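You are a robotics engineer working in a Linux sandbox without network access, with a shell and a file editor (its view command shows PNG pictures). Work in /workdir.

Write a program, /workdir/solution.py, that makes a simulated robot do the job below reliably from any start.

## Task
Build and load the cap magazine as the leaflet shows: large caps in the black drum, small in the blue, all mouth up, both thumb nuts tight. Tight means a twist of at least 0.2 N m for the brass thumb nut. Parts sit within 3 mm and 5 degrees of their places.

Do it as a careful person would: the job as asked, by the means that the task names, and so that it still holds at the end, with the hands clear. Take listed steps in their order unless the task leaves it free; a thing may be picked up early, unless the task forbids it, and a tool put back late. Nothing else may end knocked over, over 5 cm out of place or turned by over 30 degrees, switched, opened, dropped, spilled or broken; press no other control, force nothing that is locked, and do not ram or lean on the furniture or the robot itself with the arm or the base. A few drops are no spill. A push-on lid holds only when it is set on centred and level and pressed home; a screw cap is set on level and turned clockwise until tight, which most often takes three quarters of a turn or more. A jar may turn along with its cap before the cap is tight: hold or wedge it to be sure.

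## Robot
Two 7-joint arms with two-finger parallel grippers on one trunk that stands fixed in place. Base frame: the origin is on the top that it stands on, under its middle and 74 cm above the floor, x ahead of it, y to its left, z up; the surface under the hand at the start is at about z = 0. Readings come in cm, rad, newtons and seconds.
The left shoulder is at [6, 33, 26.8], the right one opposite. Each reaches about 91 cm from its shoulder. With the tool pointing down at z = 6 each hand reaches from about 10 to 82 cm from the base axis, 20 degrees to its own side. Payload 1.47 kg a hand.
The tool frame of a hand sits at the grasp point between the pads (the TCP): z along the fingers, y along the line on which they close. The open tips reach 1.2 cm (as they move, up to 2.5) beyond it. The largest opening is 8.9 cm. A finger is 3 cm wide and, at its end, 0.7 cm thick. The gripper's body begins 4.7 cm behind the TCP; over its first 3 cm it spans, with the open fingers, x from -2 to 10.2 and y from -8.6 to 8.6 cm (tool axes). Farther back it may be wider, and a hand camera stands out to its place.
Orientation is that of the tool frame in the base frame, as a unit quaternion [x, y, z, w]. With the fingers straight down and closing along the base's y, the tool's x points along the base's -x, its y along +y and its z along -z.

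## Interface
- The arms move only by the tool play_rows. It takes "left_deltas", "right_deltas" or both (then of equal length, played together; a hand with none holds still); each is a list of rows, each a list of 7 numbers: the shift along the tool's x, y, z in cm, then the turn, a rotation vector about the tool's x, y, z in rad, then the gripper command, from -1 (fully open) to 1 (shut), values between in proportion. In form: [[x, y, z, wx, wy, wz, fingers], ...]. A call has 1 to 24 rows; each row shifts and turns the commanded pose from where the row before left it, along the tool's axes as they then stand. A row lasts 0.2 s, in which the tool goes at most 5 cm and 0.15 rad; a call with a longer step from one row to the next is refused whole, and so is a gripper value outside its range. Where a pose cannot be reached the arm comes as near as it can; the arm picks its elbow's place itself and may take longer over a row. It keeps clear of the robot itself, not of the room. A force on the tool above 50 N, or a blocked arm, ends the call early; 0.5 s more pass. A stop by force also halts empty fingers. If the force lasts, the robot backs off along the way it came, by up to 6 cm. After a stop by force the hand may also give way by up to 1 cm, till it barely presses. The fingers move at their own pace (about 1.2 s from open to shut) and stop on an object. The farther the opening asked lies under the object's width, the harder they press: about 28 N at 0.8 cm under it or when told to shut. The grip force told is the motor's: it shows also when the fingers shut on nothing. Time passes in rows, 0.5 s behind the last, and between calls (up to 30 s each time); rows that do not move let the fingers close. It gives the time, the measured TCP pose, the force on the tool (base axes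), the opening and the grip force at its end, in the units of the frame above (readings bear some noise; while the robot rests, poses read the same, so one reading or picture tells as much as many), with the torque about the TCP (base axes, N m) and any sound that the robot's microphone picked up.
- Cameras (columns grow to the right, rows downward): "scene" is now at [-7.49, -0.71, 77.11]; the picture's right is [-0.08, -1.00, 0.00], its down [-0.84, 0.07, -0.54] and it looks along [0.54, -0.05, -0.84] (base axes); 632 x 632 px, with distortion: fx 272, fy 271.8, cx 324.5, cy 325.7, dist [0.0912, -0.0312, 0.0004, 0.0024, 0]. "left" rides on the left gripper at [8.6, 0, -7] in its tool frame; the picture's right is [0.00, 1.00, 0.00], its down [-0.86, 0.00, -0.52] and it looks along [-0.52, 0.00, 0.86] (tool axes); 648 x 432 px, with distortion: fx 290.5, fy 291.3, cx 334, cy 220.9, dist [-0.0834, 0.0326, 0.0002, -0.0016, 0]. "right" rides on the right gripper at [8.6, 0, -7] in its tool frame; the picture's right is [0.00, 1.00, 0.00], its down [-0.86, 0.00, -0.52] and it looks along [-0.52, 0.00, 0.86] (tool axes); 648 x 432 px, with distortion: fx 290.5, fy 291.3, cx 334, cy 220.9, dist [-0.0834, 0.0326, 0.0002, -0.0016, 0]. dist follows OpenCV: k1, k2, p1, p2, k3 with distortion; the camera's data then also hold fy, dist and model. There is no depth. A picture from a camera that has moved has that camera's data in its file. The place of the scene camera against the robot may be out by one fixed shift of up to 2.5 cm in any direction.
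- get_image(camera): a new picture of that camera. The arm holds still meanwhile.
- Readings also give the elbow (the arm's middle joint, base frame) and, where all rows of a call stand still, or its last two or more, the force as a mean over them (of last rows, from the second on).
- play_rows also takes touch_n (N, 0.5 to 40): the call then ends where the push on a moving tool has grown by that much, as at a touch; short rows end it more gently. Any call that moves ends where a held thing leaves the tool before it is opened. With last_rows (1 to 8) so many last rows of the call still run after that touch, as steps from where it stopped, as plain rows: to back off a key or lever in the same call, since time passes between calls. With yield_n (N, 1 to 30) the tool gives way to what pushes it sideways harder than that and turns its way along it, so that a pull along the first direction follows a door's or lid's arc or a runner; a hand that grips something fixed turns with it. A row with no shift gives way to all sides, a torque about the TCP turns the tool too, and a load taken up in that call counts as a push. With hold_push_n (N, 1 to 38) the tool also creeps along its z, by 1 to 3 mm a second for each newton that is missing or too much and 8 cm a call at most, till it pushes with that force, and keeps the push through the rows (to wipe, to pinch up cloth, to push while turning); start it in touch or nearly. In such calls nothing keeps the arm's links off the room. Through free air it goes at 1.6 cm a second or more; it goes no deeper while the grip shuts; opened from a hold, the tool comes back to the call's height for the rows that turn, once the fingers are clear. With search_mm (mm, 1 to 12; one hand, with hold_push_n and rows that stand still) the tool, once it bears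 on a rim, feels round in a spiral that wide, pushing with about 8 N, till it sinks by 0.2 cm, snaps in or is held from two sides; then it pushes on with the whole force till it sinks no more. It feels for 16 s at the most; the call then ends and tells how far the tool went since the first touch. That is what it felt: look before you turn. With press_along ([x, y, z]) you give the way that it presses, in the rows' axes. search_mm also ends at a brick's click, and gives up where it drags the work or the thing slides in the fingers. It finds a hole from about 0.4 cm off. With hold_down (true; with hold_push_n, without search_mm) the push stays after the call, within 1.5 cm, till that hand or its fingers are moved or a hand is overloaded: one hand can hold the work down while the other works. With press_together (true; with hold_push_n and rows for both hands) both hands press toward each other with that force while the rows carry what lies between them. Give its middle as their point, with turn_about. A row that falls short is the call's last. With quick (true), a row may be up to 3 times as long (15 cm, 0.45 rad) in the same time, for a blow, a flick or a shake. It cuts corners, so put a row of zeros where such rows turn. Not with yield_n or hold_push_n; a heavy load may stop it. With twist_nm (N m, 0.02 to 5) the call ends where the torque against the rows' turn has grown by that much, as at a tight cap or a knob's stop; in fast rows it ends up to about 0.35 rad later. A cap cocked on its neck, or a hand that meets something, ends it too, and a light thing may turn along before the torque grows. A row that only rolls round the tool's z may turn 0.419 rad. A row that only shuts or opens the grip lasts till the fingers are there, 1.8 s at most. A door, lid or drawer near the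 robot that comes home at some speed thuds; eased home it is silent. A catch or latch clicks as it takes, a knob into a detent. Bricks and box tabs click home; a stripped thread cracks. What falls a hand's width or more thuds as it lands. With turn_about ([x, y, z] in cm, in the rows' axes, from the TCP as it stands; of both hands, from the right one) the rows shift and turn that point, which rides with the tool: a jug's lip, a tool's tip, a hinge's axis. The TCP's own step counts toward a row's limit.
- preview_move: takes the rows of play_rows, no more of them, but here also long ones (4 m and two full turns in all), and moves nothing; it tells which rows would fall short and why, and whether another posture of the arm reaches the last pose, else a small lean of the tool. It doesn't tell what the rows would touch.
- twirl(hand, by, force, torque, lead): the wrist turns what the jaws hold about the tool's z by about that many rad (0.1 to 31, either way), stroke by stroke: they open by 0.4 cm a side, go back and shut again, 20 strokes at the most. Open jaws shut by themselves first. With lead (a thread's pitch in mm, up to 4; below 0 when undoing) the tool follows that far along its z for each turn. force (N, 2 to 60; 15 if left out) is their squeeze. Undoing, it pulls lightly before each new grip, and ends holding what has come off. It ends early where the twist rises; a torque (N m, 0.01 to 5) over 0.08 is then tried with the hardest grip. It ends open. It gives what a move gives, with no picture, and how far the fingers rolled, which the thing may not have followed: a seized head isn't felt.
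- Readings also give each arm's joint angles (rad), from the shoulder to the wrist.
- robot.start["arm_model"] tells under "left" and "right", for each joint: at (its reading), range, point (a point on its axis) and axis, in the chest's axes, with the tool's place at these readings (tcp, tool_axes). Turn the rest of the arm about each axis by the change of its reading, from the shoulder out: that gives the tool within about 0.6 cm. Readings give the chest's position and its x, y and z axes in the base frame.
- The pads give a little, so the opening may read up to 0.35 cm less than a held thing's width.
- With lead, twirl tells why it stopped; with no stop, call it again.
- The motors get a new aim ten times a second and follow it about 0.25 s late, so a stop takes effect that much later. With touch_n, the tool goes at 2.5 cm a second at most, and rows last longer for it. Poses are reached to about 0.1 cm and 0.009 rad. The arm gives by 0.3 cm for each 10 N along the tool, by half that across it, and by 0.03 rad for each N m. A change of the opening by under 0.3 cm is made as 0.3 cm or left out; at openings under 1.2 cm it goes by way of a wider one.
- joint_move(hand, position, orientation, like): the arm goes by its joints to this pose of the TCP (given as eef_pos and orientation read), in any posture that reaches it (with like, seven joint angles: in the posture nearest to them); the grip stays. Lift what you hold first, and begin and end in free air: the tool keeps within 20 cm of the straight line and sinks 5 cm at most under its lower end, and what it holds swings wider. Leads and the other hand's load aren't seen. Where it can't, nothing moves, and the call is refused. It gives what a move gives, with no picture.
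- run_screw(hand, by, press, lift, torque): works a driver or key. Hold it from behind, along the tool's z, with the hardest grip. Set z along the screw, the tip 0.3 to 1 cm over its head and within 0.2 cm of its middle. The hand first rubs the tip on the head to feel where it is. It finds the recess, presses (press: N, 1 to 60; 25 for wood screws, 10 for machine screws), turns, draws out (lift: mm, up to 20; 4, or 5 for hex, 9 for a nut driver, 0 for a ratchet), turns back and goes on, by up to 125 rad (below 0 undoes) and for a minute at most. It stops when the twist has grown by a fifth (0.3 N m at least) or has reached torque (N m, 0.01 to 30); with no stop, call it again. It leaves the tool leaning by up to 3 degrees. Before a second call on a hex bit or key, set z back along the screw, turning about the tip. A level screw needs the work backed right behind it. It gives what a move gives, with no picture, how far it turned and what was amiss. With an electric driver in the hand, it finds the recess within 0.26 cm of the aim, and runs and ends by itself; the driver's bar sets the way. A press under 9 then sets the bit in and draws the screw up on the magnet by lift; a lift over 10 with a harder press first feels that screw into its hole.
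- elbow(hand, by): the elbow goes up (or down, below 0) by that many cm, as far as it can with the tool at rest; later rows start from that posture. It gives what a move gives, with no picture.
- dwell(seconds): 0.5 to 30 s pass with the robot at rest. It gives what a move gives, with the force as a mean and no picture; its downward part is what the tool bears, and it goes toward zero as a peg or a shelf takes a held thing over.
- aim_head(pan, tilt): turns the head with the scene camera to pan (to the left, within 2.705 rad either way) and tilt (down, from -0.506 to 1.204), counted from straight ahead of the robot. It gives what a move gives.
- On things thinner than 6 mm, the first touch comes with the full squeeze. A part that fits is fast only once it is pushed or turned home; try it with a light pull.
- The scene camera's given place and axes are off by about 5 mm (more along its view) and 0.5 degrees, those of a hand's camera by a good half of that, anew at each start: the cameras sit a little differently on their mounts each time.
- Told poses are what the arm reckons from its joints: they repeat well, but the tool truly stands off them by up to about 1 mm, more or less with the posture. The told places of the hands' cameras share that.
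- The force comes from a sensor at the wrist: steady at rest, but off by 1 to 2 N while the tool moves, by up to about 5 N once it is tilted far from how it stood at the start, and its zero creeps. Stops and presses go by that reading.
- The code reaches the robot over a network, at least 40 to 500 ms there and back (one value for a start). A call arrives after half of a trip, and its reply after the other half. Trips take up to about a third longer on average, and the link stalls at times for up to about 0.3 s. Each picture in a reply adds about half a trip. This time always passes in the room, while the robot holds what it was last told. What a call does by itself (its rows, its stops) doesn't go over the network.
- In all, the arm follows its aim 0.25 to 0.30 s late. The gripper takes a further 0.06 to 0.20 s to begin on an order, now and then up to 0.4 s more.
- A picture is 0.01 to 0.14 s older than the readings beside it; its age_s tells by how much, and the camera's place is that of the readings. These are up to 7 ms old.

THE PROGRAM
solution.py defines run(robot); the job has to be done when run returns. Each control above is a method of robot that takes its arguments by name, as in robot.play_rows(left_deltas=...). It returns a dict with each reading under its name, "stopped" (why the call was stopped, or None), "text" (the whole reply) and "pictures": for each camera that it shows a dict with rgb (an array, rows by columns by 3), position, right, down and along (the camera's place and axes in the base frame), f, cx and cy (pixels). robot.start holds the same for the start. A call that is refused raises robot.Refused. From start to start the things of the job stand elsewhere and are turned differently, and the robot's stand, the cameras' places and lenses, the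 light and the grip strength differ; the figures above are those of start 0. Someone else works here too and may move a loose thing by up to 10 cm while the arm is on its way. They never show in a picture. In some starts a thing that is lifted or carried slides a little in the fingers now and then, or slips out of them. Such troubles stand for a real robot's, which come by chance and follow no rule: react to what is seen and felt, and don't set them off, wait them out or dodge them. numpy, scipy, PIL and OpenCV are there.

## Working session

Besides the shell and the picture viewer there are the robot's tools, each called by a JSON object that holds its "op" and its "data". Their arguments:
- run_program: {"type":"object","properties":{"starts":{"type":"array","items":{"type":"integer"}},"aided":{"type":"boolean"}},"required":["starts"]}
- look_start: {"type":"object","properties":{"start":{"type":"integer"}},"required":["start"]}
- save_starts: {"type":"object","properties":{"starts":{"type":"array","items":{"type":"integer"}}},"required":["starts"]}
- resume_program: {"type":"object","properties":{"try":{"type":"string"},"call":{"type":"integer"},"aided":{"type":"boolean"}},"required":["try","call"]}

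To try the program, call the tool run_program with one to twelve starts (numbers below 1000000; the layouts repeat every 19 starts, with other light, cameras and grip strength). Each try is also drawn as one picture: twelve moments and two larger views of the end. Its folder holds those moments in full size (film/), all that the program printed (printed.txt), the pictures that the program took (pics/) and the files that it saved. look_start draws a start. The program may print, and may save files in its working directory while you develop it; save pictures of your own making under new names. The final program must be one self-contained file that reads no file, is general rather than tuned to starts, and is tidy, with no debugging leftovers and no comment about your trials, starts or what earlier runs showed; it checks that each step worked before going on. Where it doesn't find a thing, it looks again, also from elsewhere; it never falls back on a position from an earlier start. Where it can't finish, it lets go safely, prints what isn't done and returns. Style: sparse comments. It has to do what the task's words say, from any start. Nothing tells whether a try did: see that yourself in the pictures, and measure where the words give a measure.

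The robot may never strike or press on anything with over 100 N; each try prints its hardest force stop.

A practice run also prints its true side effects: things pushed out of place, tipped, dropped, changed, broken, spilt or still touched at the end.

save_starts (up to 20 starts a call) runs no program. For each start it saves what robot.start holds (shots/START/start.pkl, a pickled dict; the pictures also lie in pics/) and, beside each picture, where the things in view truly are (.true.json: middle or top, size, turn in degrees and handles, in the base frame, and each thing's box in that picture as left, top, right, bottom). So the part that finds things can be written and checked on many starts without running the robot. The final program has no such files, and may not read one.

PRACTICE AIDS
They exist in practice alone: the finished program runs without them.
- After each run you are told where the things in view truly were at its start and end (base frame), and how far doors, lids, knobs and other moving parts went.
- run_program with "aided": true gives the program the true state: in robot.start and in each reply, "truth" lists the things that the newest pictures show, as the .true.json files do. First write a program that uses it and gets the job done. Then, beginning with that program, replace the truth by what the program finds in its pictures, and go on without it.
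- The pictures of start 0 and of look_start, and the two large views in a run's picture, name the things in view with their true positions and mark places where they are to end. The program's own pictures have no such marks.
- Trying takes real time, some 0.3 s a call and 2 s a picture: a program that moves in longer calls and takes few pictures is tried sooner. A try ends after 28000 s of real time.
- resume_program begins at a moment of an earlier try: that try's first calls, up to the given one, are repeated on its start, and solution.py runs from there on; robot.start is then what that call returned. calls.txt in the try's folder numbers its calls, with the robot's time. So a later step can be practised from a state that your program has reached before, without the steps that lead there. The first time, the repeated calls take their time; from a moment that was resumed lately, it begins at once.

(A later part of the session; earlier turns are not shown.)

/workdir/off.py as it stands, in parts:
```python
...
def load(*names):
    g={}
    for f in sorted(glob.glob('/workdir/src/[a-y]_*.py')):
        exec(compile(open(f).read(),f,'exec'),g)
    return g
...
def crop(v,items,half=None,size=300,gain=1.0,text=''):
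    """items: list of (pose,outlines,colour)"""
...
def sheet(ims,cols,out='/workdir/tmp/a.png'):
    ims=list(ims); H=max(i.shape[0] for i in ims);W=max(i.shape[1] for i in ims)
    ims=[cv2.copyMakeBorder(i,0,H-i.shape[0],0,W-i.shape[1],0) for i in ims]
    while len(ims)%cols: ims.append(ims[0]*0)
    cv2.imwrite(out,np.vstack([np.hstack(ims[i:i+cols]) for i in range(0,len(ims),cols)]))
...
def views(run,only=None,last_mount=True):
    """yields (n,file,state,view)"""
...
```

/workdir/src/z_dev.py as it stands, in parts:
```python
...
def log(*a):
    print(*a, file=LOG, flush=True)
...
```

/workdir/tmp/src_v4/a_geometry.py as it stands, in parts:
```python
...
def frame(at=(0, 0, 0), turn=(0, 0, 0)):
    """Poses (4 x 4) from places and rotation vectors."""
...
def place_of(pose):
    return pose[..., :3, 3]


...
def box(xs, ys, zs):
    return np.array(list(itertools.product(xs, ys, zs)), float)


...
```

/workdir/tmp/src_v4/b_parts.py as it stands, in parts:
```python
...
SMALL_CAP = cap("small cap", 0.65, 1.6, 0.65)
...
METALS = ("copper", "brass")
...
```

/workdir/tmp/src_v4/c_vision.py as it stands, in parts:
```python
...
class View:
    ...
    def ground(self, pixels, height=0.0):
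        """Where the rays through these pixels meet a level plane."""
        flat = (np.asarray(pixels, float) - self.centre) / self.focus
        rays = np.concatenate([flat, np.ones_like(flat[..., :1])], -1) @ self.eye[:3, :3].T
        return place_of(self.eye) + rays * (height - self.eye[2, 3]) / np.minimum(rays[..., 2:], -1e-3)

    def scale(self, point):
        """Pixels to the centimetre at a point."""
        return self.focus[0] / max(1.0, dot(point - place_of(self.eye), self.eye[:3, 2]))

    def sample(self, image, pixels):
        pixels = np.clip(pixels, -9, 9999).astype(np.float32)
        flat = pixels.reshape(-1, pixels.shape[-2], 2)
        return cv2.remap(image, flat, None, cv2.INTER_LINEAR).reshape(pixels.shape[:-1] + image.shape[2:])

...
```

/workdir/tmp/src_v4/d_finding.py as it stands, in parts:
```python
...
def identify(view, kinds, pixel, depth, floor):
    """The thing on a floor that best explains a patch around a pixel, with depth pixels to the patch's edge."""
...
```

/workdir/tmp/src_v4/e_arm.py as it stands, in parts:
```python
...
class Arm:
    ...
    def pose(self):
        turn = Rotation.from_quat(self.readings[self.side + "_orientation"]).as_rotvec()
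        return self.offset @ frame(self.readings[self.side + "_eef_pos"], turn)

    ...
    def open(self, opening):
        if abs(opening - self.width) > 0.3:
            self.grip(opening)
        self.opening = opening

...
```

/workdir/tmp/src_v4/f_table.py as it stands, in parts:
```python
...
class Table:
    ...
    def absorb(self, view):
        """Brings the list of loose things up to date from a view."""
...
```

```bash
cd /workdir; cat tmp/mk_layouts2.py
```

```text
# replaces guessed layouts by surveyed ones
import sys,re; sys.path.insert(0,'/workdir')
from off import *
L=pickle.load(open('tmp/layouts.pkl','rb'))
for d in sorted(glob.glob('runs/*/log.txt')):
    n=int(d.split('start')[1].split('/')[0])%19; t=open(d).read()
    if '\n  leaflet' not in t or 'calibrate' not in t: continue
    rows=re.findall(r'^    ([a-z ]+) \[([^\]]*)\] yaw ([-0-9.]+)',t.split('\n  leaflet')[1].split('===')[0],re.M)
    th=[(k,frame((*[float(x) for x in p.split()][:2],0))@yawed(np.radians(float(y)))) for k,p,y in rows]
    if len(th)==18 and n==7: th.append(('cover',frame((49.2,7.5,0))))
    if len(th)==19: L[n]['things']=th; L[n]['surveyed']=d
print([n for n in range(19) if 'surveyed' not in L[n]])
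pickle.dump(L,open('tmp/layouts.pkl','wb'))
for n in range(19):
    out=[]
    for k,p in L[n]['things']:
        if k in('cap holder',): continue
        x=place_of(p); r={s:np.linalg.norm((x-SHOULDERS[s])[:2]) for s in SHOULDERS}
        hold=min(beside(x,prisms_of(HOLDER,q))-KINDS[k].radius for kk,q in L[n]['things'] if kk=='cap holder')
        if min(r.values())<20.5 or np.linalg.norm(x)<13.5 or (hold<.8 and not KINDS[k].period): out.append(f"{k.split()[0] if 'cap' in k else k.split()[-1]}({x[0]:.1f},{x[1]:.1f}) r={min(r.values()):.1f}"+(f" h={hold:.1f}" if hold<.8 else ''))
    print(n,'; '.join(out))
```

```bash
cd /workdir && python tmp/mk_layouts2.py; for r in 024_start78 024_start87 024_start93; do echo == $r; awk '/^  leaflet/,/^=== /' runs/$r/log.txt | cut -c1-100; done
```

```text
[2, 11, 17]
0 
1 small(21.8,-32.8) r=15.8; small(18.2,-28.4) r=13.0; large(11.3,-13.5) r=20.2; large(7.6,8.4) r=24.6; nut(5.7,-41.5) r=8.5; small(17.6,-49.0) r=19.8 h=0.3
2 large(14.2,15.5) r=19.3; nut(22.0,-26.1) r=17.4; nut(19.4,-33.3) r=13.4
3 nut(13.4,0.0) r=33.8; large(19.3,29.6) r=13.8; small(11.2,-23.8) r=10.5
4 small(7.4,-17.6) r=15.4; small(13.3,-16.1) r=18.4
5 small(19.1,-26.2) r=14.8; small(21.6,-22.2) r=18.9; small(14.8,-16.4) r=18.8
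6 small(20.8,-27.7) r=15.8; small(16.7,-16.4) r=19.7; large(8.4,1.3) r=31.8
7 small(9.5,-6.5) r=26.7; large(19.9,32.6) r=13.9; small(24.8,-25.8) r=20.1; small(15.9,-22.2) r=14.6
8 
9 nut(20.9,21.8) r=18.7
10 small(12.8,-24.9) r=10.6; small(13.1,-15.6) r=18.8; large(21.1,23.7) r=17.7
11 large(13.0,-2.8) r=31.0; large(20.0,19.8) r=19.2; nut(14.4,-19.9) r=15.6
12 large(6.8,10.7) r=22.3; large(0.6,12.3) r=21.4; large(24.2,30.1) r=18.4; small(2.6,-24.4) r=9.2
13 
14 small(11.7,-15.4) r=18.5; small(21.6,-23.7) r=18.2; large(16.4,20.2) r=16.5
15 small(11.4,-15.5) r=18.3; small(10.2,-24.7) r=9.3; small(15.6,-16.8) r=18.8; small(16.5,-25.8) r=12.8; large(10.5,-3.5) r=29.8; large(15.6,28.5) r=10.6
16 nut(11.6,5.3) r=28.3; small(20.9,-25.0) r=16.9; small(9.8,-17.7) r=15.7; large(10.7,22.3) r=11.6; large(17.9,36.1) r=12.3
17 small(16.7,-31.4) r=10.8
18 small(22.4,-26.4) r=17.7; small(15.6,-38.3) r=11.0; nut(18.5,-45.1) r=17.4; large(18.8,-24.3) r=15.5
== 024_start78
  leaflet [27.08 -3.48 -0.  ] yaw -1.4 tilt 0.0
    blue drum [ 43.99 -44.41   0.  ] yaw -0.0 tilt 0.0 0.44
    large cap [45.34 21.    0.  ] yaw -0.0 tilt 0.0 0.54
    cap holder [ 28.55 -36.18   0.  ] yaw -0.0 tilt 0.0 0.52
    thumb nut [ 19.45 -33.18  -0.  ] yaw -0.0 tilt 0.0 0.73
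    cover [ 50.68 -11.38  -0.  ] yaw 167.8 tilt 0.0 0.64
    small cap [ 43.16 -33.13   0.  ] yaw -0.0 tilt 0.0 0.76
    small cap [20.86 -5.12  0.65] yaw -16.3 tilt 90.0 0.24
    thumb nut [ 21.99 -26.01  -0.  ] yaw -0.0 tilt 0.0 0.59
    large cap [35.71  5.94  0.  ] yaw -0.0 tilt 0.0 0.68
    large cap [22.69 -5.69  0.  ] yaw -0.0 tilt 0.0 0.67
    small cap [ 11.02 -20.66   0.  ] yaw -0.0 tilt 0.0 0.65
    small cap [ 20.41 -19.02   0.  ] yaw -0.0 tilt 0.0 0.64
    small cap [26.95 -6.71  0.  ] yaw -0.0 tilt 0.0 0.67
    small cap [ 28.3  -26.91   0.  ] yaw -0.0 tilt 0.0 0.6
    small cap [ 48.41 -29.     0.  ] yaw -0.0 tilt 0.0 0.56
    black drum [45.63  9.05  0.  ] yaw -0.0 tilt 0.0 0.7
    large cap [ 14.47 -12.04   0.  ] yaw -0.0 tilt 0.0 0.57
    large cap [37.06 17.04  0.  ] yaw -0.0 tilt 0.0 0.5
    large cap [14.29 15.56  0.  ] yaw -0.0 tilt 0.0 0.58
    cap holder [28.63  9.5  -0.  ] yaw -179.9 tilt 0.0 0.45
=== fill black drum [35.02 -7.34  1.4 ] yaw -0.0 tilt 0.0
== 024_start87
  leaflet [26.75 -0.27  0.  ] yaw 0.3 tilt 0.0
    large cap [42.89 11.64  0.  ] yaw -0.0 tilt 0.0 0.73
    small cap [ 37.26 -25.1    0.  ] yaw -0.0 tilt 0.0 0.56
    thumb nut [ 37.17 -17.64  -0.  ] yaw -0.0 tilt 0.0 0.48
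    large cap [20.71  8.4   0.  ] yaw -0.0 tilt 0.0 0.64
    cover [49.53 -2.83 -0.  ] yaw 13.0 tilt 0.0 0.69
    thumb nut [ 14.5  -19.87  -0.  ] yaw -0.0 tilt 0.0 0.62
    large cap [36.05 22.18  0.  ] yaw -0.0 tilt 0.0 0.63
    large cap [20.35  1.52  0.  ] yaw -0.0 tilt 0.0 0.64
    black drum [48.07 20.7   0.  ] yaw -0.0 tilt 0.0 0.5
    cap holder [28.68 19.29 -0.  ] yaw 0.1 tilt 0.0 0.53
    large cap [12.86 -2.78  0.  ] yaw -0.0 tilt 0.0 0.56
    small cap [ 24.27 -11.91   0.  ] yaw -0.0 tilt 0.0 0.64
    small cap [ 23.79 -16.21   0.  ] yaw -0.0 tilt 0.0 0.63
    small cap [ 14.53 -13.     0.  ] yaw -0.0 tilt 0.0 0.55
    cap holder [ 28.44 -25.39   0.  ] yaw 0.2 tilt 0.0 0.61
    blue drum [ 51.86 -27.67  -0.  ] yaw -0.0 tilt 0.0 0.56
    large cap [19.97 19.81  0.  ] yaw -0.0 tilt 0.0 0.62
    small cap [ 25.87 -38.44  -0.  ] yaw -0.0 tilt 0.0 0.48
=== fill black drum [35.    2.56  1.4 ] yaw 0.0 tilt 0.0
== 024_start93
  leaflet [21.98  6.1  -0.  ] yaw -1.8 tilt 0.0
    cover [36.88  5.14  0.  ] yaw -0.4 tilt 0.0 0.17
    blue drum [ 46.98 -41.93   0.  ] yaw -0.0 tilt 0.0 0.44
    cap holder [ 28.59 -36.27  -0.  ] yaw 0.4 tilt 0.0 0.52
    large cap [ 23.25 -21.17   0.  ] yaw -0.0 tilt 0.0 0.77
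    large cap [19.71 -3.87  0.  ] yaw -0.0 tilt 0.0 0.59
    small cap [ 31.75 -26.72   0.  ] yaw -0.0 tilt 0.0 0.54
    small cap [ 27.14 -19.81   0.  ] yaw -0.0 tilt 0.0 0.68
    cover [ 48.25 -11.93   0.  ] yaw -0.1 tilt 0.0 0.66
    thumb nut [26.27 -4.41 -0.  ] yaw -0.0 tilt 0.0 0.57
    thumb nut [ 47.86 -30.6   -0.  ] yaw -0.0 tilt 0.0 0.54
    large cap [52.87  7.53  0.  ] yaw -0.0 tilt 0.0 0.59
    small cap [ 16.76 -31.53   0.  ] yaw -0.0 tilt 0.0 0.62
    small cap [ 18.89 -35.97   0.  ] yaw -0.0 tilt 0.0 0.61
    small cap [ 22.04 -10.53   0.  ] yaw -0.0 tilt 0.0 0.64
    small cap [ 24.41 -14.82   0.  ] yaw -0.0 tilt 0.0 0.64
    black drum [40.06  6.76  0.  ] yaw -0.0 tilt 0.0 0.7
    large cap [23.04 19.34  0.  ] yaw -0.0 tilt 0.0 0.56
    large cap [20.13  9.02  0.  ] yaw -0.0 tilt 0.0 0.59
    large cap [21.63 14.45  0.  ] yaw -0.0 tilt 0.0 0.59
    cap holder [28.58  9.52 -0.  ] yaw -179.5 tilt 0.0 0.48
=== fill black drum [34.98 -7.4   1.4 ] yaw 0.2 tilt 0.0
```

```bash
cd /workdir && cat off.py; cat tmp/v2.py; grep -n "absorb" runs/024_start78/log.txt | head -14 | cut -c1-200;  grep -n "absorb" runs/024_start93/log.txt | head -12 | cut -c1-200; grep -n "absorb" runs/024_start87/log.txt | head -24 | cut -c1-200
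```

```text
# offline helpers
import sys, glob, json, pickle, numpy as np, cv2, time
def load(*names):
    g={}
    for f in sorted(glob.glob('/workdir/src/[a-y]_*.py')):
        exec(compile(open(f).read(),f,'exec'),g)
    return g
globals().update({k:v for k,v in load().items() if not k.startswith('__')})
def pic(f):
    d=json.load(open(f[:-4]+'.json')); d['rgb']=cv2.imread(f)[:,:,::-1].copy(); return d
def truth(f): return json.load(open(f[:-4]+'.true.json'))['things']
def image(v): return np.clip(np.exp(v.colour)-8,0,255).astype(np.uint8)[:,:,::-1].copy()
def crop(v,items,half=None,size=300,gain=1.0,text=''):
    """items: list of (pose,outlines,colour)"""
    uv=v.project(np.vstack([carried(items[0][0],o) for o in items[0][1]])); c=(uv.min(0)+uv.max(0))/2
    half=half or np.ptp(uv,axis=0).max()*.65+4; s=size/2/half
    M=np.array([[s,0,size/2-s*c[0]],[0,s,size/2-s*c[1]]])
    im=image(v).astype(np.float32); im*=(.7+.3*v.open)[...,None]
    im=cv2.warpAffine(np.clip(255*(im/255)**(1/gain),0,255).astype(np.uint8),M,(size,size),flags=cv2.INTER_CUBIC)
    for T,outs,col in items:
        p,n=v.contour(T,outs)
        for q in (v.project(carried(T,p))-c)*s+size/2:
            if abs(q).max()<5000: cv2.circle(im,tuple(int(x) for x in (q*8).round()),8,col,-1,cv2.LINE_AA,3)
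    for i,t in enumerate(text.split('\n')): cv2.putText(im,t,(3,13+14*i),0,.42,(255,255,255),3); cv2.putText(im,t,(3,13+14*i),0,.42,(0,0,0),1)
    return im
def sheet(ims,cols,out='/workdir/tmp/a.png'):
    ims=list(ims); H=max(i.shape[0] for i in ims);W=max(i.shape[1] for i in ims)
    ims=[cv2.copyMakeBorder(i,0,H-i.shape[0],0,W-i.shape[1],0) for i in ims]
    while len(ims)%cols: ims.append(ims[0]*0)
    cv2.imwrite(out,np.vstack([np.hstack(ims[i:i+cols]) for i in range(0,len(ims),cols)]))
np.set_printoptions(precision=2,suppress=True,linewidth=170)
KINDS={k.name:k for k in LOOSE}
NAMES={'large weld cap':LARGE_CAP,'small weld cap':SMALL_CAP,'brass thumb nut':NUT,'black drum':BLACK_DRUM,'blue drum':BLUE_DRUM,'clear cover':COVER,'large cap holder':HOLDER,'small cap holder':HOLDER}
def views(run,only=None,last_mount=True):
    """yields (n,file,state,view)"""
    d=glob.glob(f'/workdir/runs/{run}*')[0]; S=pickle.load(open(d+'/states.pkl','rb'))
    fs=[f for f in sorted(glob.glob(d+'/pics/*.png'),key=lambda f:int(f.split('/')[-1].split('_')[0])) if 'scene' not in f and '/000_' not in f]
    fs=fs[-len(S):]
    mounts={s['side']:(s.get('offset',np.eye(4)),s['mount']) for s in S.values()}
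    for (n,s),f in zip(S.items(),fs):
        if only is not None and n not in only: continue
        v=View(pic(f)); v.correct(*(mounts[s['side']] if last_mount else (s.get('offset',np.eye(4)),s['mount']))); v.hide([carried(s['pose'],c) for c in finger_clouds(s['width'])])
        yield n,f,s,v
def table_of(s,blue=None):
    t=Table(s['bench'],s['bench']@s['leaflet']); t.loose=[Thing(KINDS[k],p,q) for k,p,q in s['loose']]
    for b in (1,-1):
        t.lay_out(b)
        for x in t.seats: x.filled=any(k==x.kind.name and apart(p,x.pose)<1 for k,p in s['mounted'])
        if len(t.mounted)==len(s['mounted']): break
    return t
def draw(v,things,text=''):
    im=image(v); im=(im*(.7+.3*v.open)[...,None]).astype(np.uint8)
    for t in things:
        p,_=v.contour(t.pose,[t.kind.body,*t.kind.edges[1:2]] if t.kind is not COVER else t.kind.edges)
        for q in v.project(carried(t.pose,p)):
            if abs(q).max()<5000: cv2.circle(im,tuple(int(x) for x in (q*8).round()),6,(0,255,0) if t.upright else (255,0,255),-1,cv2.LINE_AA,3)
    cv2.putText(im,text,(5,20),0,.6,(0,0,255),2); return im
import sys; sys.path.insert(0,'/workdir')
from off import *
run=sys.argv[1]; ns=[int(x) for x in sys.argv[2:]]
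ims=[]
for i,(n,f,s,v) in enumerate(views(run,ns or None)):
    if not ns and i>=12: break
    ims.append(cv2.resize(draw(v,[Thing(KINDS[k],p) for k,p,q in s['loose']],str(n)),None,fx=.8 if not ns else 1,fy=.8 if not ns else 1))
sheet(ims,3 if not ns else 2)
22:  absorb: [0, 1, 1, 2, 1, 1, 6] odd [] unseen 1054
23:  absorb: [1, 1, 1, 2, 1, 2, 6] odd [] unseen 969
24:  absorb: [1, 1, 1, 2, 1, 5, 6] odd [] unseen 908
25:  absorb: [1, 1, 1, 2, 1, 5, 6] odd [] unseen 891
26:  absorb: [1, 1, 1, 2, 2, 5, 6] odd [] unseen 881
27:  absorb: [1, 1, 1, 2, 2, 5, 7] odd [('small cap', [21.6, -5.3, 0.6], 0.0, np.float64(0.24))] unseen 860
28:  absorb: [1, 1, 1, 2, 2, 5, 7] odd [('small cap', [21.6, -5.3, 0.6], 0.0, np.float64(0.24))] unseen 849
31:  absorb: [1, 1, 1, 2, 2, 6, 7] odd [('small cap', [21.6, -5.3, 0.6], 0.0, np.float64(0.24))] unseen 550
58:  absorb: [1, 1, 1, 2, 2, 6, 7] odd [('small cap', [21.6, -5.3, 0.6], 0.0, np.float64(0.24))] unseen 523
79:  absorb: [0, 1, 1, 2, 2, 6, 7] odd [('small cap', [21.6, -5.3, 0.6], 0.0, np.float64(0.24))] unseen 444
103:  absorb: [0, 0, 1, 2, 2, 6, 7] odd [('small cap', [21.6, -5.3, 0.6], 0.0, np.float64(0.24))] unseen 444
125:  absorb: [0, 0, 1, 2, 2, 5, 7] odd [('small cap', [21.6, -5.3, 0.6], 0.0, np.float64(0.24))] unseen 435
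147:  absorb: [0, 0, 1, 2, 2, 4, 7] odd [('small cap', [21.6, -5.3, 0.6], 0.0, np.float64(0.24))] unseen 430
168:  absorb: [0, 0, 1, 2, 2, 3, 7] odd [('small cap', [21.6, -5.3, 0.6], 0.0, np.float64(0.24))] unseen 413
22:  absorb: [0, 0, 1, 0, 2, 3, 4] odd [] unseen 1075
23:  absorb: [0, 0, 2, 1, 2, 5, 4] odd [] unseen 1005
24:  absorb: [1, 1, 2, 2, 2, 5, 4] odd [] unseen 938
25:  absorb: [1, 1, 2, 2, 2, 5, 4] odd [] unseen 933
26:  absorb: [1, 1, 2, 2, 2, 5, 6] odd [] unseen 919
27:  absorb: [1, 1, 2, 2, 2, 5, 6] odd [] unseen 907
28:  absorb: [1, 1, 2, 2, 2, 5, 6] odd [] unseen 894
31:  absorb: [1, 1, 2, 2, 2, 6, 6] odd [] unseen 518
58:  absorb: [1, 1, 2, 2, 2, 6, 6] odd [] unseen 487
80:  absorb: [0, 1, 2, 2, 2, 6, 6] odd [] unseen 411
103:  absorb: [0, 0, 2, 2, 2, 6, 6] odd [] unseen 391
125:  absorb: [0, 0, 1, 2, 2, 5, 6] odd [] unseen 390
21:  absorb: [0, 1, 1, 0, 1, 4, 3] odd [] unseen 1061
22:  absorb: [1, 1, 1, 1, 1, 5, 4] odd [] unseen 985
23:  absorb: [1, 1, 1, 2, 1, 6, 5] odd [] unseen 917
24:  absorb: [1, 1, 1, 2, 2, 6, 5] odd [] unseen 894
25:  absorb: [1, 1, 1, 2, 2, 6, 5] odd [] unseen 869
26:  absorb: [1, 1, 1, 2, 2, 6, 5] odd [] unseen 859
36:  absorb: [1, 1, 1, 2, 2, 6, 5] odd [] unseen 602
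39:  absorb: [1, 1, 1, 2, 2, 6, 4] odd [] unseen 475
44:  absorb: [1, 1, 1, 2, 2, 6, 5] odd [] unseen 379
47:  absorb: [1, 1, 1, 2, 2, 6, 5] odd [] unseen 279
51:  absorb: [1, 1, 1, 2, 2, 6, 5] odd [] unseen 254
54:  absorb: [1, 1, 1, 2, 2, 6, 5] odd [] unseen 164
59:  absorb: [1, 1, 1, 2, 2, 6, 5] odd [] unseen 110
63:  absorb: [1, 1, 1, 2, 2, 6, 5] odd [] unseen 78
67:  absorb: [1, 1, 1, 2, 2, 6, 5] odd [] unseen 62
70:  absorb: [1, 1, 1, 2, 2, 6, 5] odd [] unseen 50
74:  absorb: [1, 1, 1, 2, 2, 6, 5] odd [] unseen 25
77:  absorb: [1, 1, 1, 2, 2, 6, 5] odd [] unseen 22
80:  absorb: [1, 1, 1, 2, 2, 6, 5] odd [] unseen 11
105:  absorb: [1, 1, 1, 2, 2, 6, 5] odd [] unseen 11
129:  absorb: [0, 1, 1, 2, 2, 6, 5] odd [] unseen 11
152:  absorb: [0, 0, 1, 2, 2, 6, 6] odd [] unseen 11
173:  absorb: [0, 0, 1, 2, 2, 5, 6] odd [] unseen 11
195:  absorb: [0, 0, 1, 2, 2, 4, 6] odd [] unseen 11
```

```bash
cd /workdir && grep -E "plan small|examine small" runs/024_start87/log.txt | cut -c1-150 | awk '!s[$0]++' | head -20; python tmp/v2.py 024_start87
```

```text
  plan small cap [26.79  6.97  0.8 ] ('right', np.float64(2.16), '[26.93  6.97  3.55] yaw -0.0 tilt 22.9', '')
  examine small cap [26.84  6.92  0.  ] yaw -0.0 tilt 0.0 0.7 moved 0.07 TRUE small weld cap d=[-0.04 -0.02 -0.  ] dyaw 0.0 tilt 0
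  plan small cap [26.84  6.92  0.8 ] ('right', np.float64(1.9), '[26.98  6.92  3.55] yaw -0.0 tilt 22.9', '')
  plan small cap [ 24.43 -12.03   0.8 ] ('right', np.float64(0.98), '[ 24.43 -12.03   3.16] yaw -135.0 tilt 0.0', '')
  examine small cap [ 24.38 -11.95   0.  ] yaw -0.0 tilt 0.0 0.72 moved 0.1 TRUE small weld cap d=[ 0.02 -0.05 -0.  ] dyaw 0.0 tilt 0
  plan small cap [ 24.38 -11.95   0.8 ] ('right', np.float64(0.51), '[ 24.38 -11.95   3.16] yaw -135.0 tilt 0.0', '')
  plan small cap [ 23.79 -16.21   0.8 ] ('right', np.float64(1.22), '[ 23.79 -16.21   3.16] yaw 150.0 tilt 0.0', '')
  examine small cap [ 23.89 -16.3    0.  ] yaw -0.0 tilt 0.0 0.74 moved 0.13 TRUE small weld cap d=[ 0.01 -0.1  -0.  ] dyaw 0.0 tilt 0
  plan small cap [ 23.89 -16.3    0.8 ] ('right', np.float64(0.86), '[ 23.89 -16.3    3.16] yaw 150.0 tilt 0.0', '')
  plan small cap [ 14.65 -13.07   0.8 ] ('right', np.float64(1.77), '[ 14.85 -12.95   3.41] yaw -150.0 tilt 11.5', '')
  examine small cap [ 14.64 -13.03   0.  ] yaw -0.0 tilt 0.0 0.75 moved 0.04 TRUE small weld cap d=[ 0.06 -0.07 -0.  ] dyaw 0.0 tilt 0
  plan small cap [ 14.64 -13.03   0.8 ] ('right', np.float64(1.45), '[ 14.84 -12.91   3.41] yaw -150.0 tilt 11.5', '')
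  plan small cap [ 37.09 -25.05   0.8 ] ('right', np.float64(0.69), '[ 37.09 -25.05   3.16] yaw 180.0 tilt 0.0', '')
  examine small cap [ 37.18 -25.     0.  ] yaw -0.0 tilt 0.0 0.73 moved 0.1 TRUE small weld cap d=[ 0.02 -0.   -0.  ] dyaw 0.0 tilt 0
  plan small cap [ 37.18 -25.     0.8 ] ('right', np.float64(0.44), '[ 37.18 -25.     3.16] yaw 180.0 tilt 0.0', '')
  plan small cap [ 25.83 -38.57   0.8 ] ('right', np.float64(1.7), '[ 26.06 -38.63   3.41] yaw 165.0 tilt 11.5', '')
  examine small cap [ 25.8  -38.51   0.  ] yaw -0.0 tilt 0.0 0.74 moved 0.07 TRUE small weld cap d=[-0.   -0.09 -0.  ] dyaw 0.0 tilt 0
  plan small cap [ 25.8  -38.51   0.8 ] ('right', np.float64(1.43), '[ 26.03 -38.57   3.41] yaw 165.0 tilt 11.5', '')
```

View /workdir/tmp/a.png

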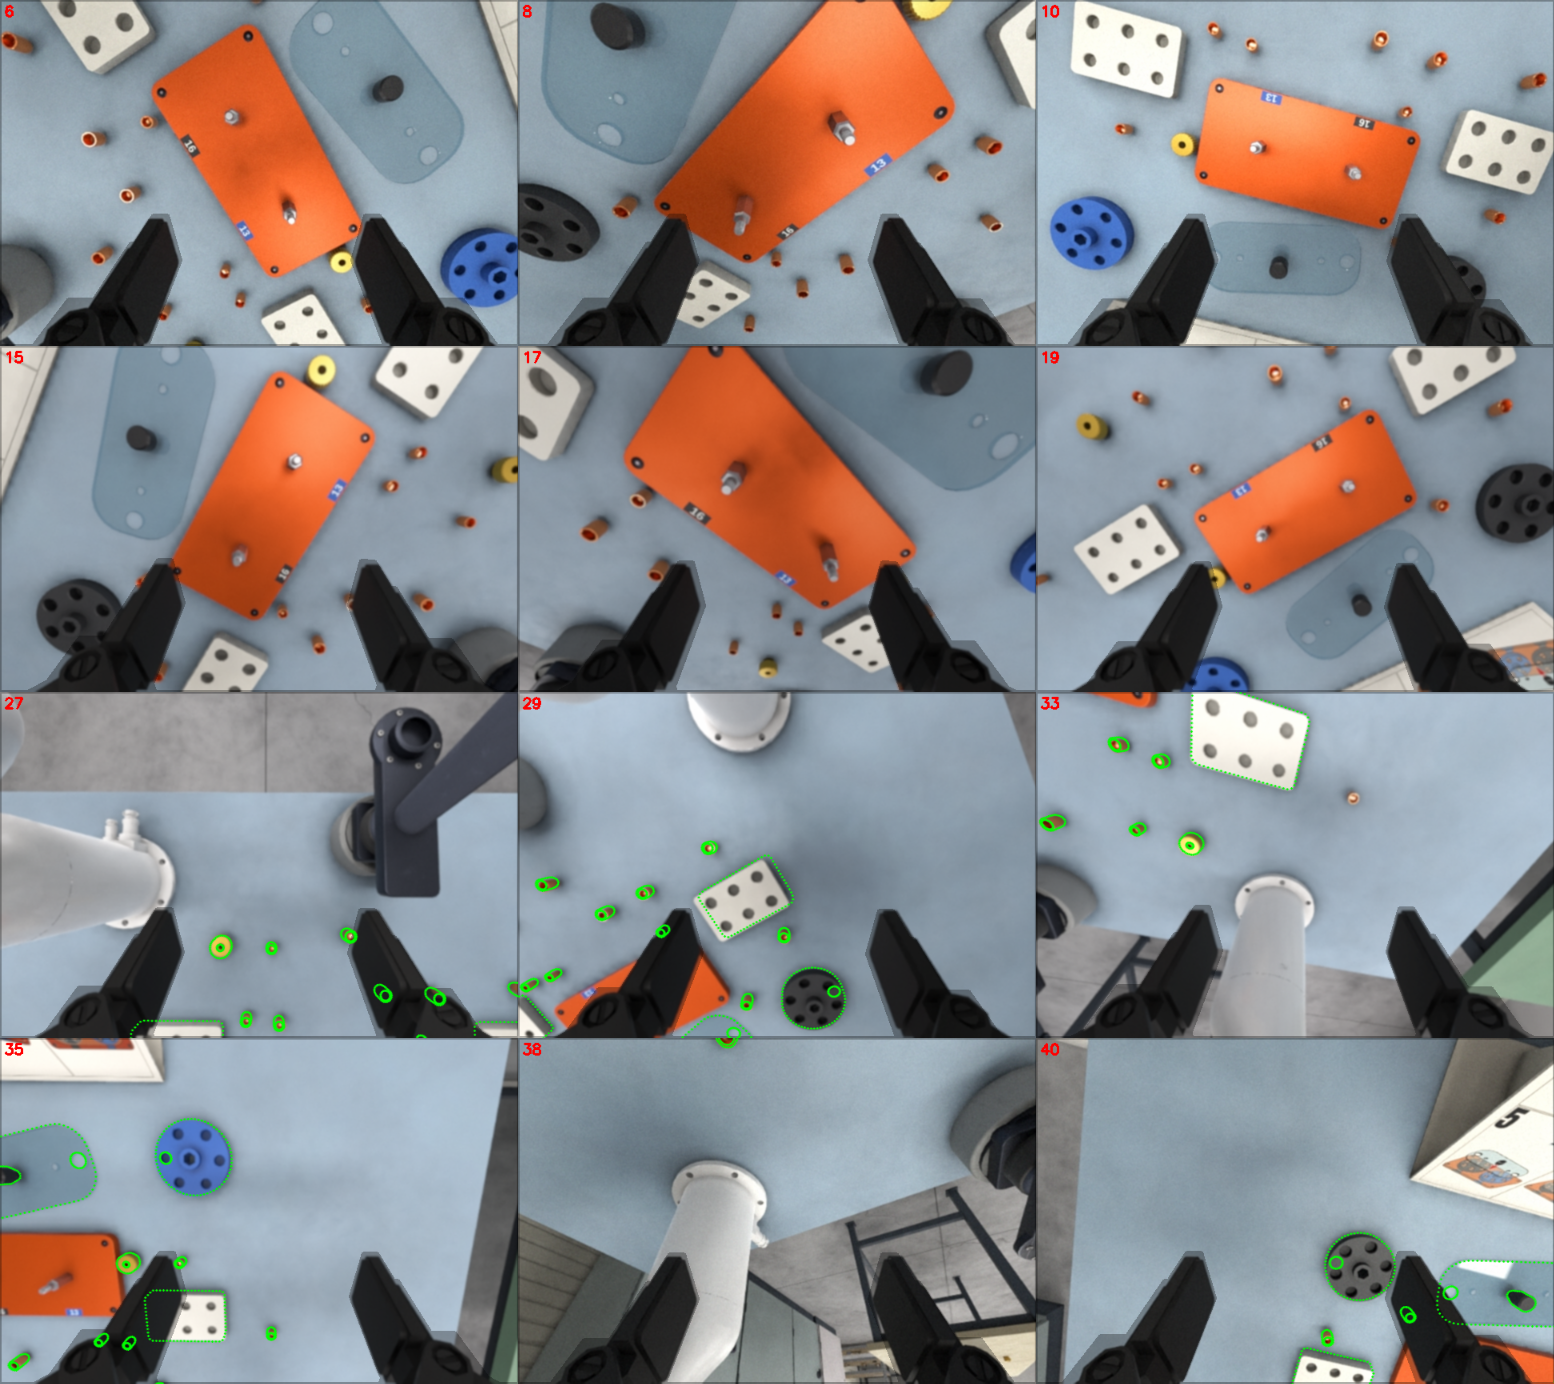

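```bash
cd /workdir && cat > tmp/d87.py <<'E'
import sys; sys.path.insert(0,'/workdir')
from off import *
G=identify.__globals__
run=sys.argv[1]; P=np.array([float(sys.argv[2]),float(sys.argv[3]),0]); ns=[int(x) for x in sys.argv[4:]]
S=pickle.load(open(glob.glob(f'runs/{run}*')[0]+'/states.pkl','rb')); last=list(S.values())[8]
ims=[]
oi=G['identify']; of=G['fit_round']
def fr(view,kinds,pixel,floor):
    r=of(view,kinds,pixel,floor)
    if np.linalg.norm((view.ground(pixel,1)-P)[:2])<2: print('   fit',r[0],r[1],r[2].kind.name,r[2].middle,r[2].pose[2,2])
    return r
def idf(view,kinds,pixel,depth,floor):
    r=oi(view,kinds,pixel,depth,floor)
    if np.linalg.norm((view.ground(pixel,1)-P)[:2])<2:
        core = pixel + depth * box((-0.6, -0.3, 0, 0.3, 0.6), (-0.6, -0.3, 0, 0.3, 0.6), (0,))[:, :2]
        print('  id',[k.name for k in kinds],depth/view.scale(P),floor,r and r.kind.name,'warm',np.median(view.sample(view.warmth, core)),[view.sample(view.tints[t], core).mean() for t in METALS])
    return r
G['identify']=idf; G['fit_round']=fr
for n,f,s,v in views(run,ns):
    t=Table(last['bench'],last['bench']@last['leaflet']); print(n); t.absorb(v)
    print('  ->',[(x.kind.name,x.middle) for x in t.loose if np.linalg.norm((x.middle-P)[:2])<2])
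    ims.append(crop(v,[(frame(P),[SMALL_CAP.body],(0,255,0))],half=30,text=str(n)))
    w=v.colour.copy(); v.colour=np.log(8+255*np.dstack([v.tints['metal']*v.open,v.tints['brass'],v.tints['table']])); ims.append(crop(v,[(frame(P),[SMALL_CAP.body],(0,255,0))],half=30))
sheet(ims,6)
E
python tmp/d87.py 024_start87 26.82 6.92 6 8 10 15 17 19 27; cp tmp/a.png tmp/b.png; python tmp/d87.py 024_start87 25.8 -38.5 33
```

```text
6
   fit 0.8111717700958252 1.0 small cap [26.78  6.94  0.8 ] 1.0
  id ['thumb nut', 'large cap', 'small cap'] 0.7474147184472418 0.0 small cap warm 1.2583467 [np.float32(1.0), np.float32(0.0)]
  -> [('small cap', array([26.78,  6.94,  0.8 ]))]
8
   fit 0.8094762563705444 0.9477213621139526 small cap [26.84  6.87  0.8 ] 1.0
  id ['thumb nut', 'large cap', 'small cap'] 0.6791776719476279 0.0 small cap warm 1.1042132 [np.float32(1.0), np.float32(0.0)]
  -> [('small cap', array([26.84,  6.87,  0.8 ]))]
10
   fit 0.8012185096740723 1.0 small cap [26.8   6.95  0.8 ] 1.0
  id ['thumb nut', 'large cap', 'small cap'] 0.7413592276709126 0.0 small cap warm 1.0142155 [np.float32(0.9893759), np.float32(0.00867569)]
  -> [('small cap', array([26.8 ,  6.95,  0.8 ]))]
15
   fit 0.8061141967773438 1.0 small cap [26.81  6.91  0.8 ] 1.0
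  id ['thumb nut', 'large cap', 'small cap'] 0.72950167939924 0.0 small cap warm 1.0817609 [np.float32(1.0), np.float32(0.0)]
  -> [('small cap', array([26.81,  6.91,  0.8 ]))]
17
   fit 0.6838434338569641 1.0 small cap [26.76  6.94  0.8 ] 1.0
  id ['thumb nut', 'large cap', 'small cap'] 0.7363684580228522 0.0 small cap warm 0.893473 [np.float32(0.98968047), np.float32(0.0)]
  -> [('small cap', array([26.76,  6.94,  0.8 ]))]
19
   fit 0.7923397421836853 1.0 small cap [26.8   6.95  0.8 ] 1.0
  id ['thumb nut', 'large cap', 'small cap'] 0.7645887671381162 0.0 small cap warm 0.8285312 [np.float32(0.9966125), np.float32(0.0)]
  -> [('small cap', array([26.8 ,  6.95,  0.8 ]))]
27
  -> []
33
   fit 0.7477476000785828 1.0 small cap [ 25.76 -38.44   0.8 ] 1.0
  id ['thumb nut', 'large cap', 'small cap'] 0.7173368588366383 0.0 small cap warm 0.64726937 [np.float32(0.99641937), np.float32(0.0)]
  -> [('small cap', array([ 25.76, -38.44,   0.8 ]))]
```

View /workdir/tmp/b.png

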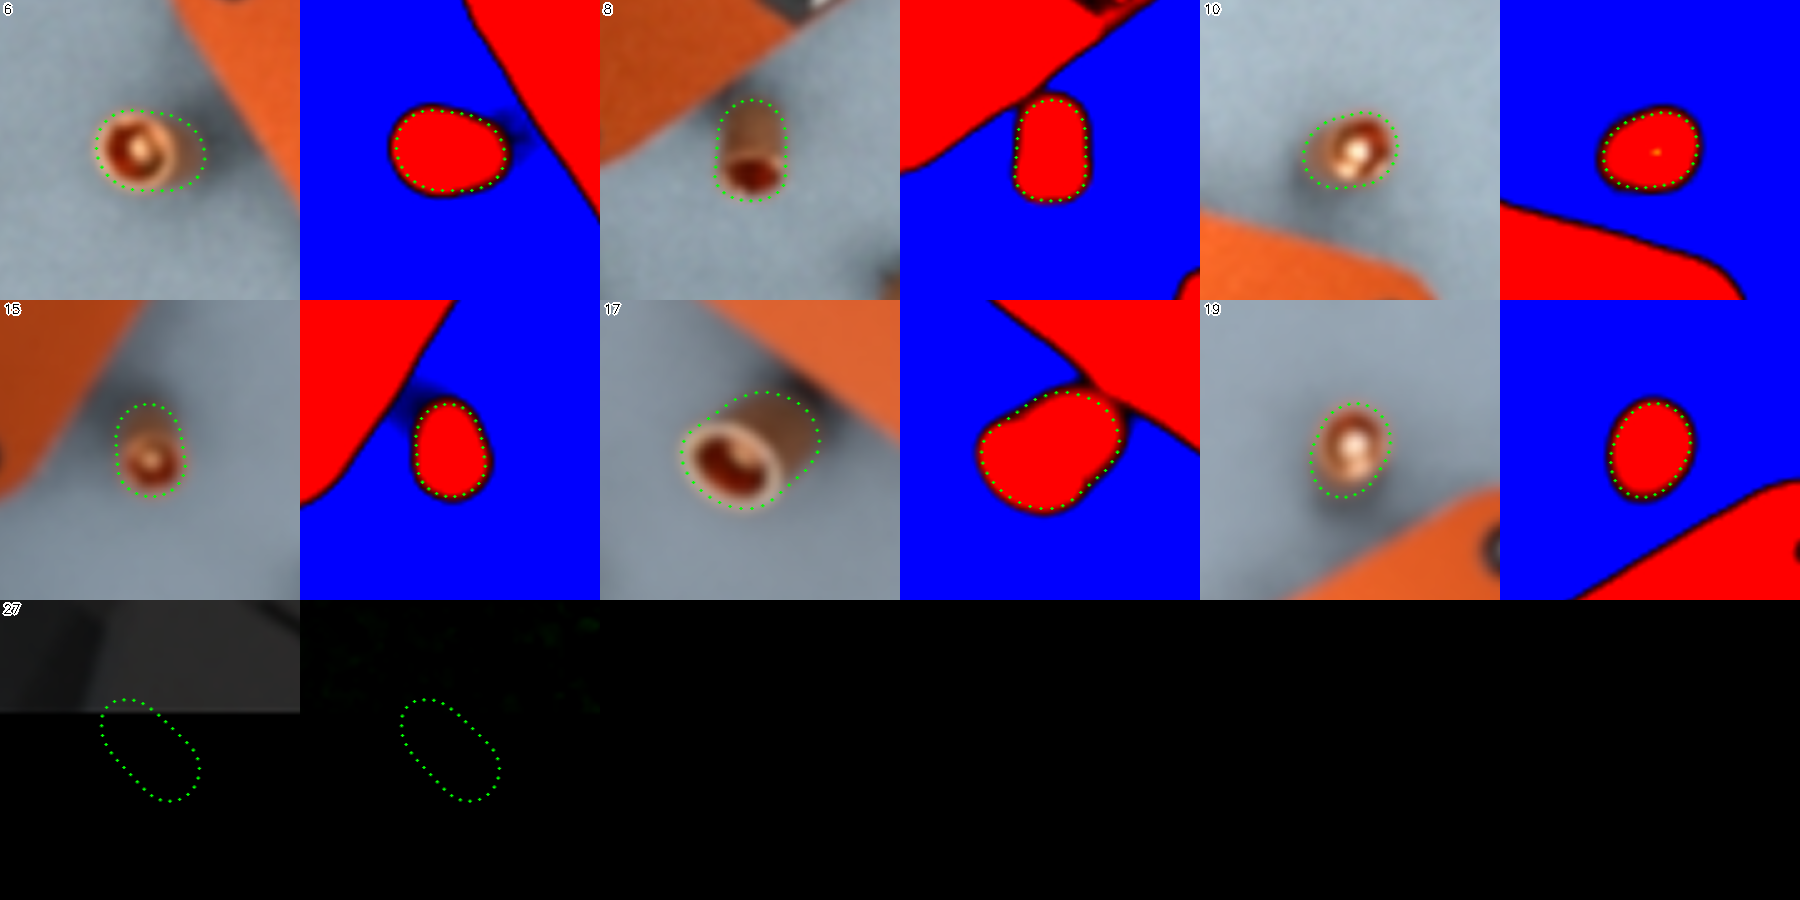

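```bash
cd /workdir && python tmp/d87.py 024_start87 26.82 6.92 29 ; python - <<'E'
import sys; sys.path.insert(0,'/workdir')
from off import *
S=pickle.load(open('runs/024_start87/states.pkl','rb'))
for n in list(S)[6:11]: print(n,[place_of(p)[:2].round(1).tolist() for k,p,q in S[n]['loose'] if k=='small cap'])
E
```

```text
29
  -> []
27 [[37.3, -25.1], [14.7, -13.2], [26.8, 7.0], [23.9, -16.4], [24.4, -12.1]]
29 [[37.3, -25.1], [26.8, 7.0], [24.4, -11.9], [23.9, -16.3], [14.7, -13.0]]
33 [[37.3, -25.1], [24.4, -11.9], [23.9, -16.3], [14.7, -13.0]]
35 [[37.3, -25.1], [24.3, -11.9], [23.8, -16.2], [14.5, -13.0], [25.8, -38.4]]
38 [[37.3, -25.1], [24.3, -11.9], [23.8, -16.2], [14.5, -13.0], [25.8, -38.6]]
```

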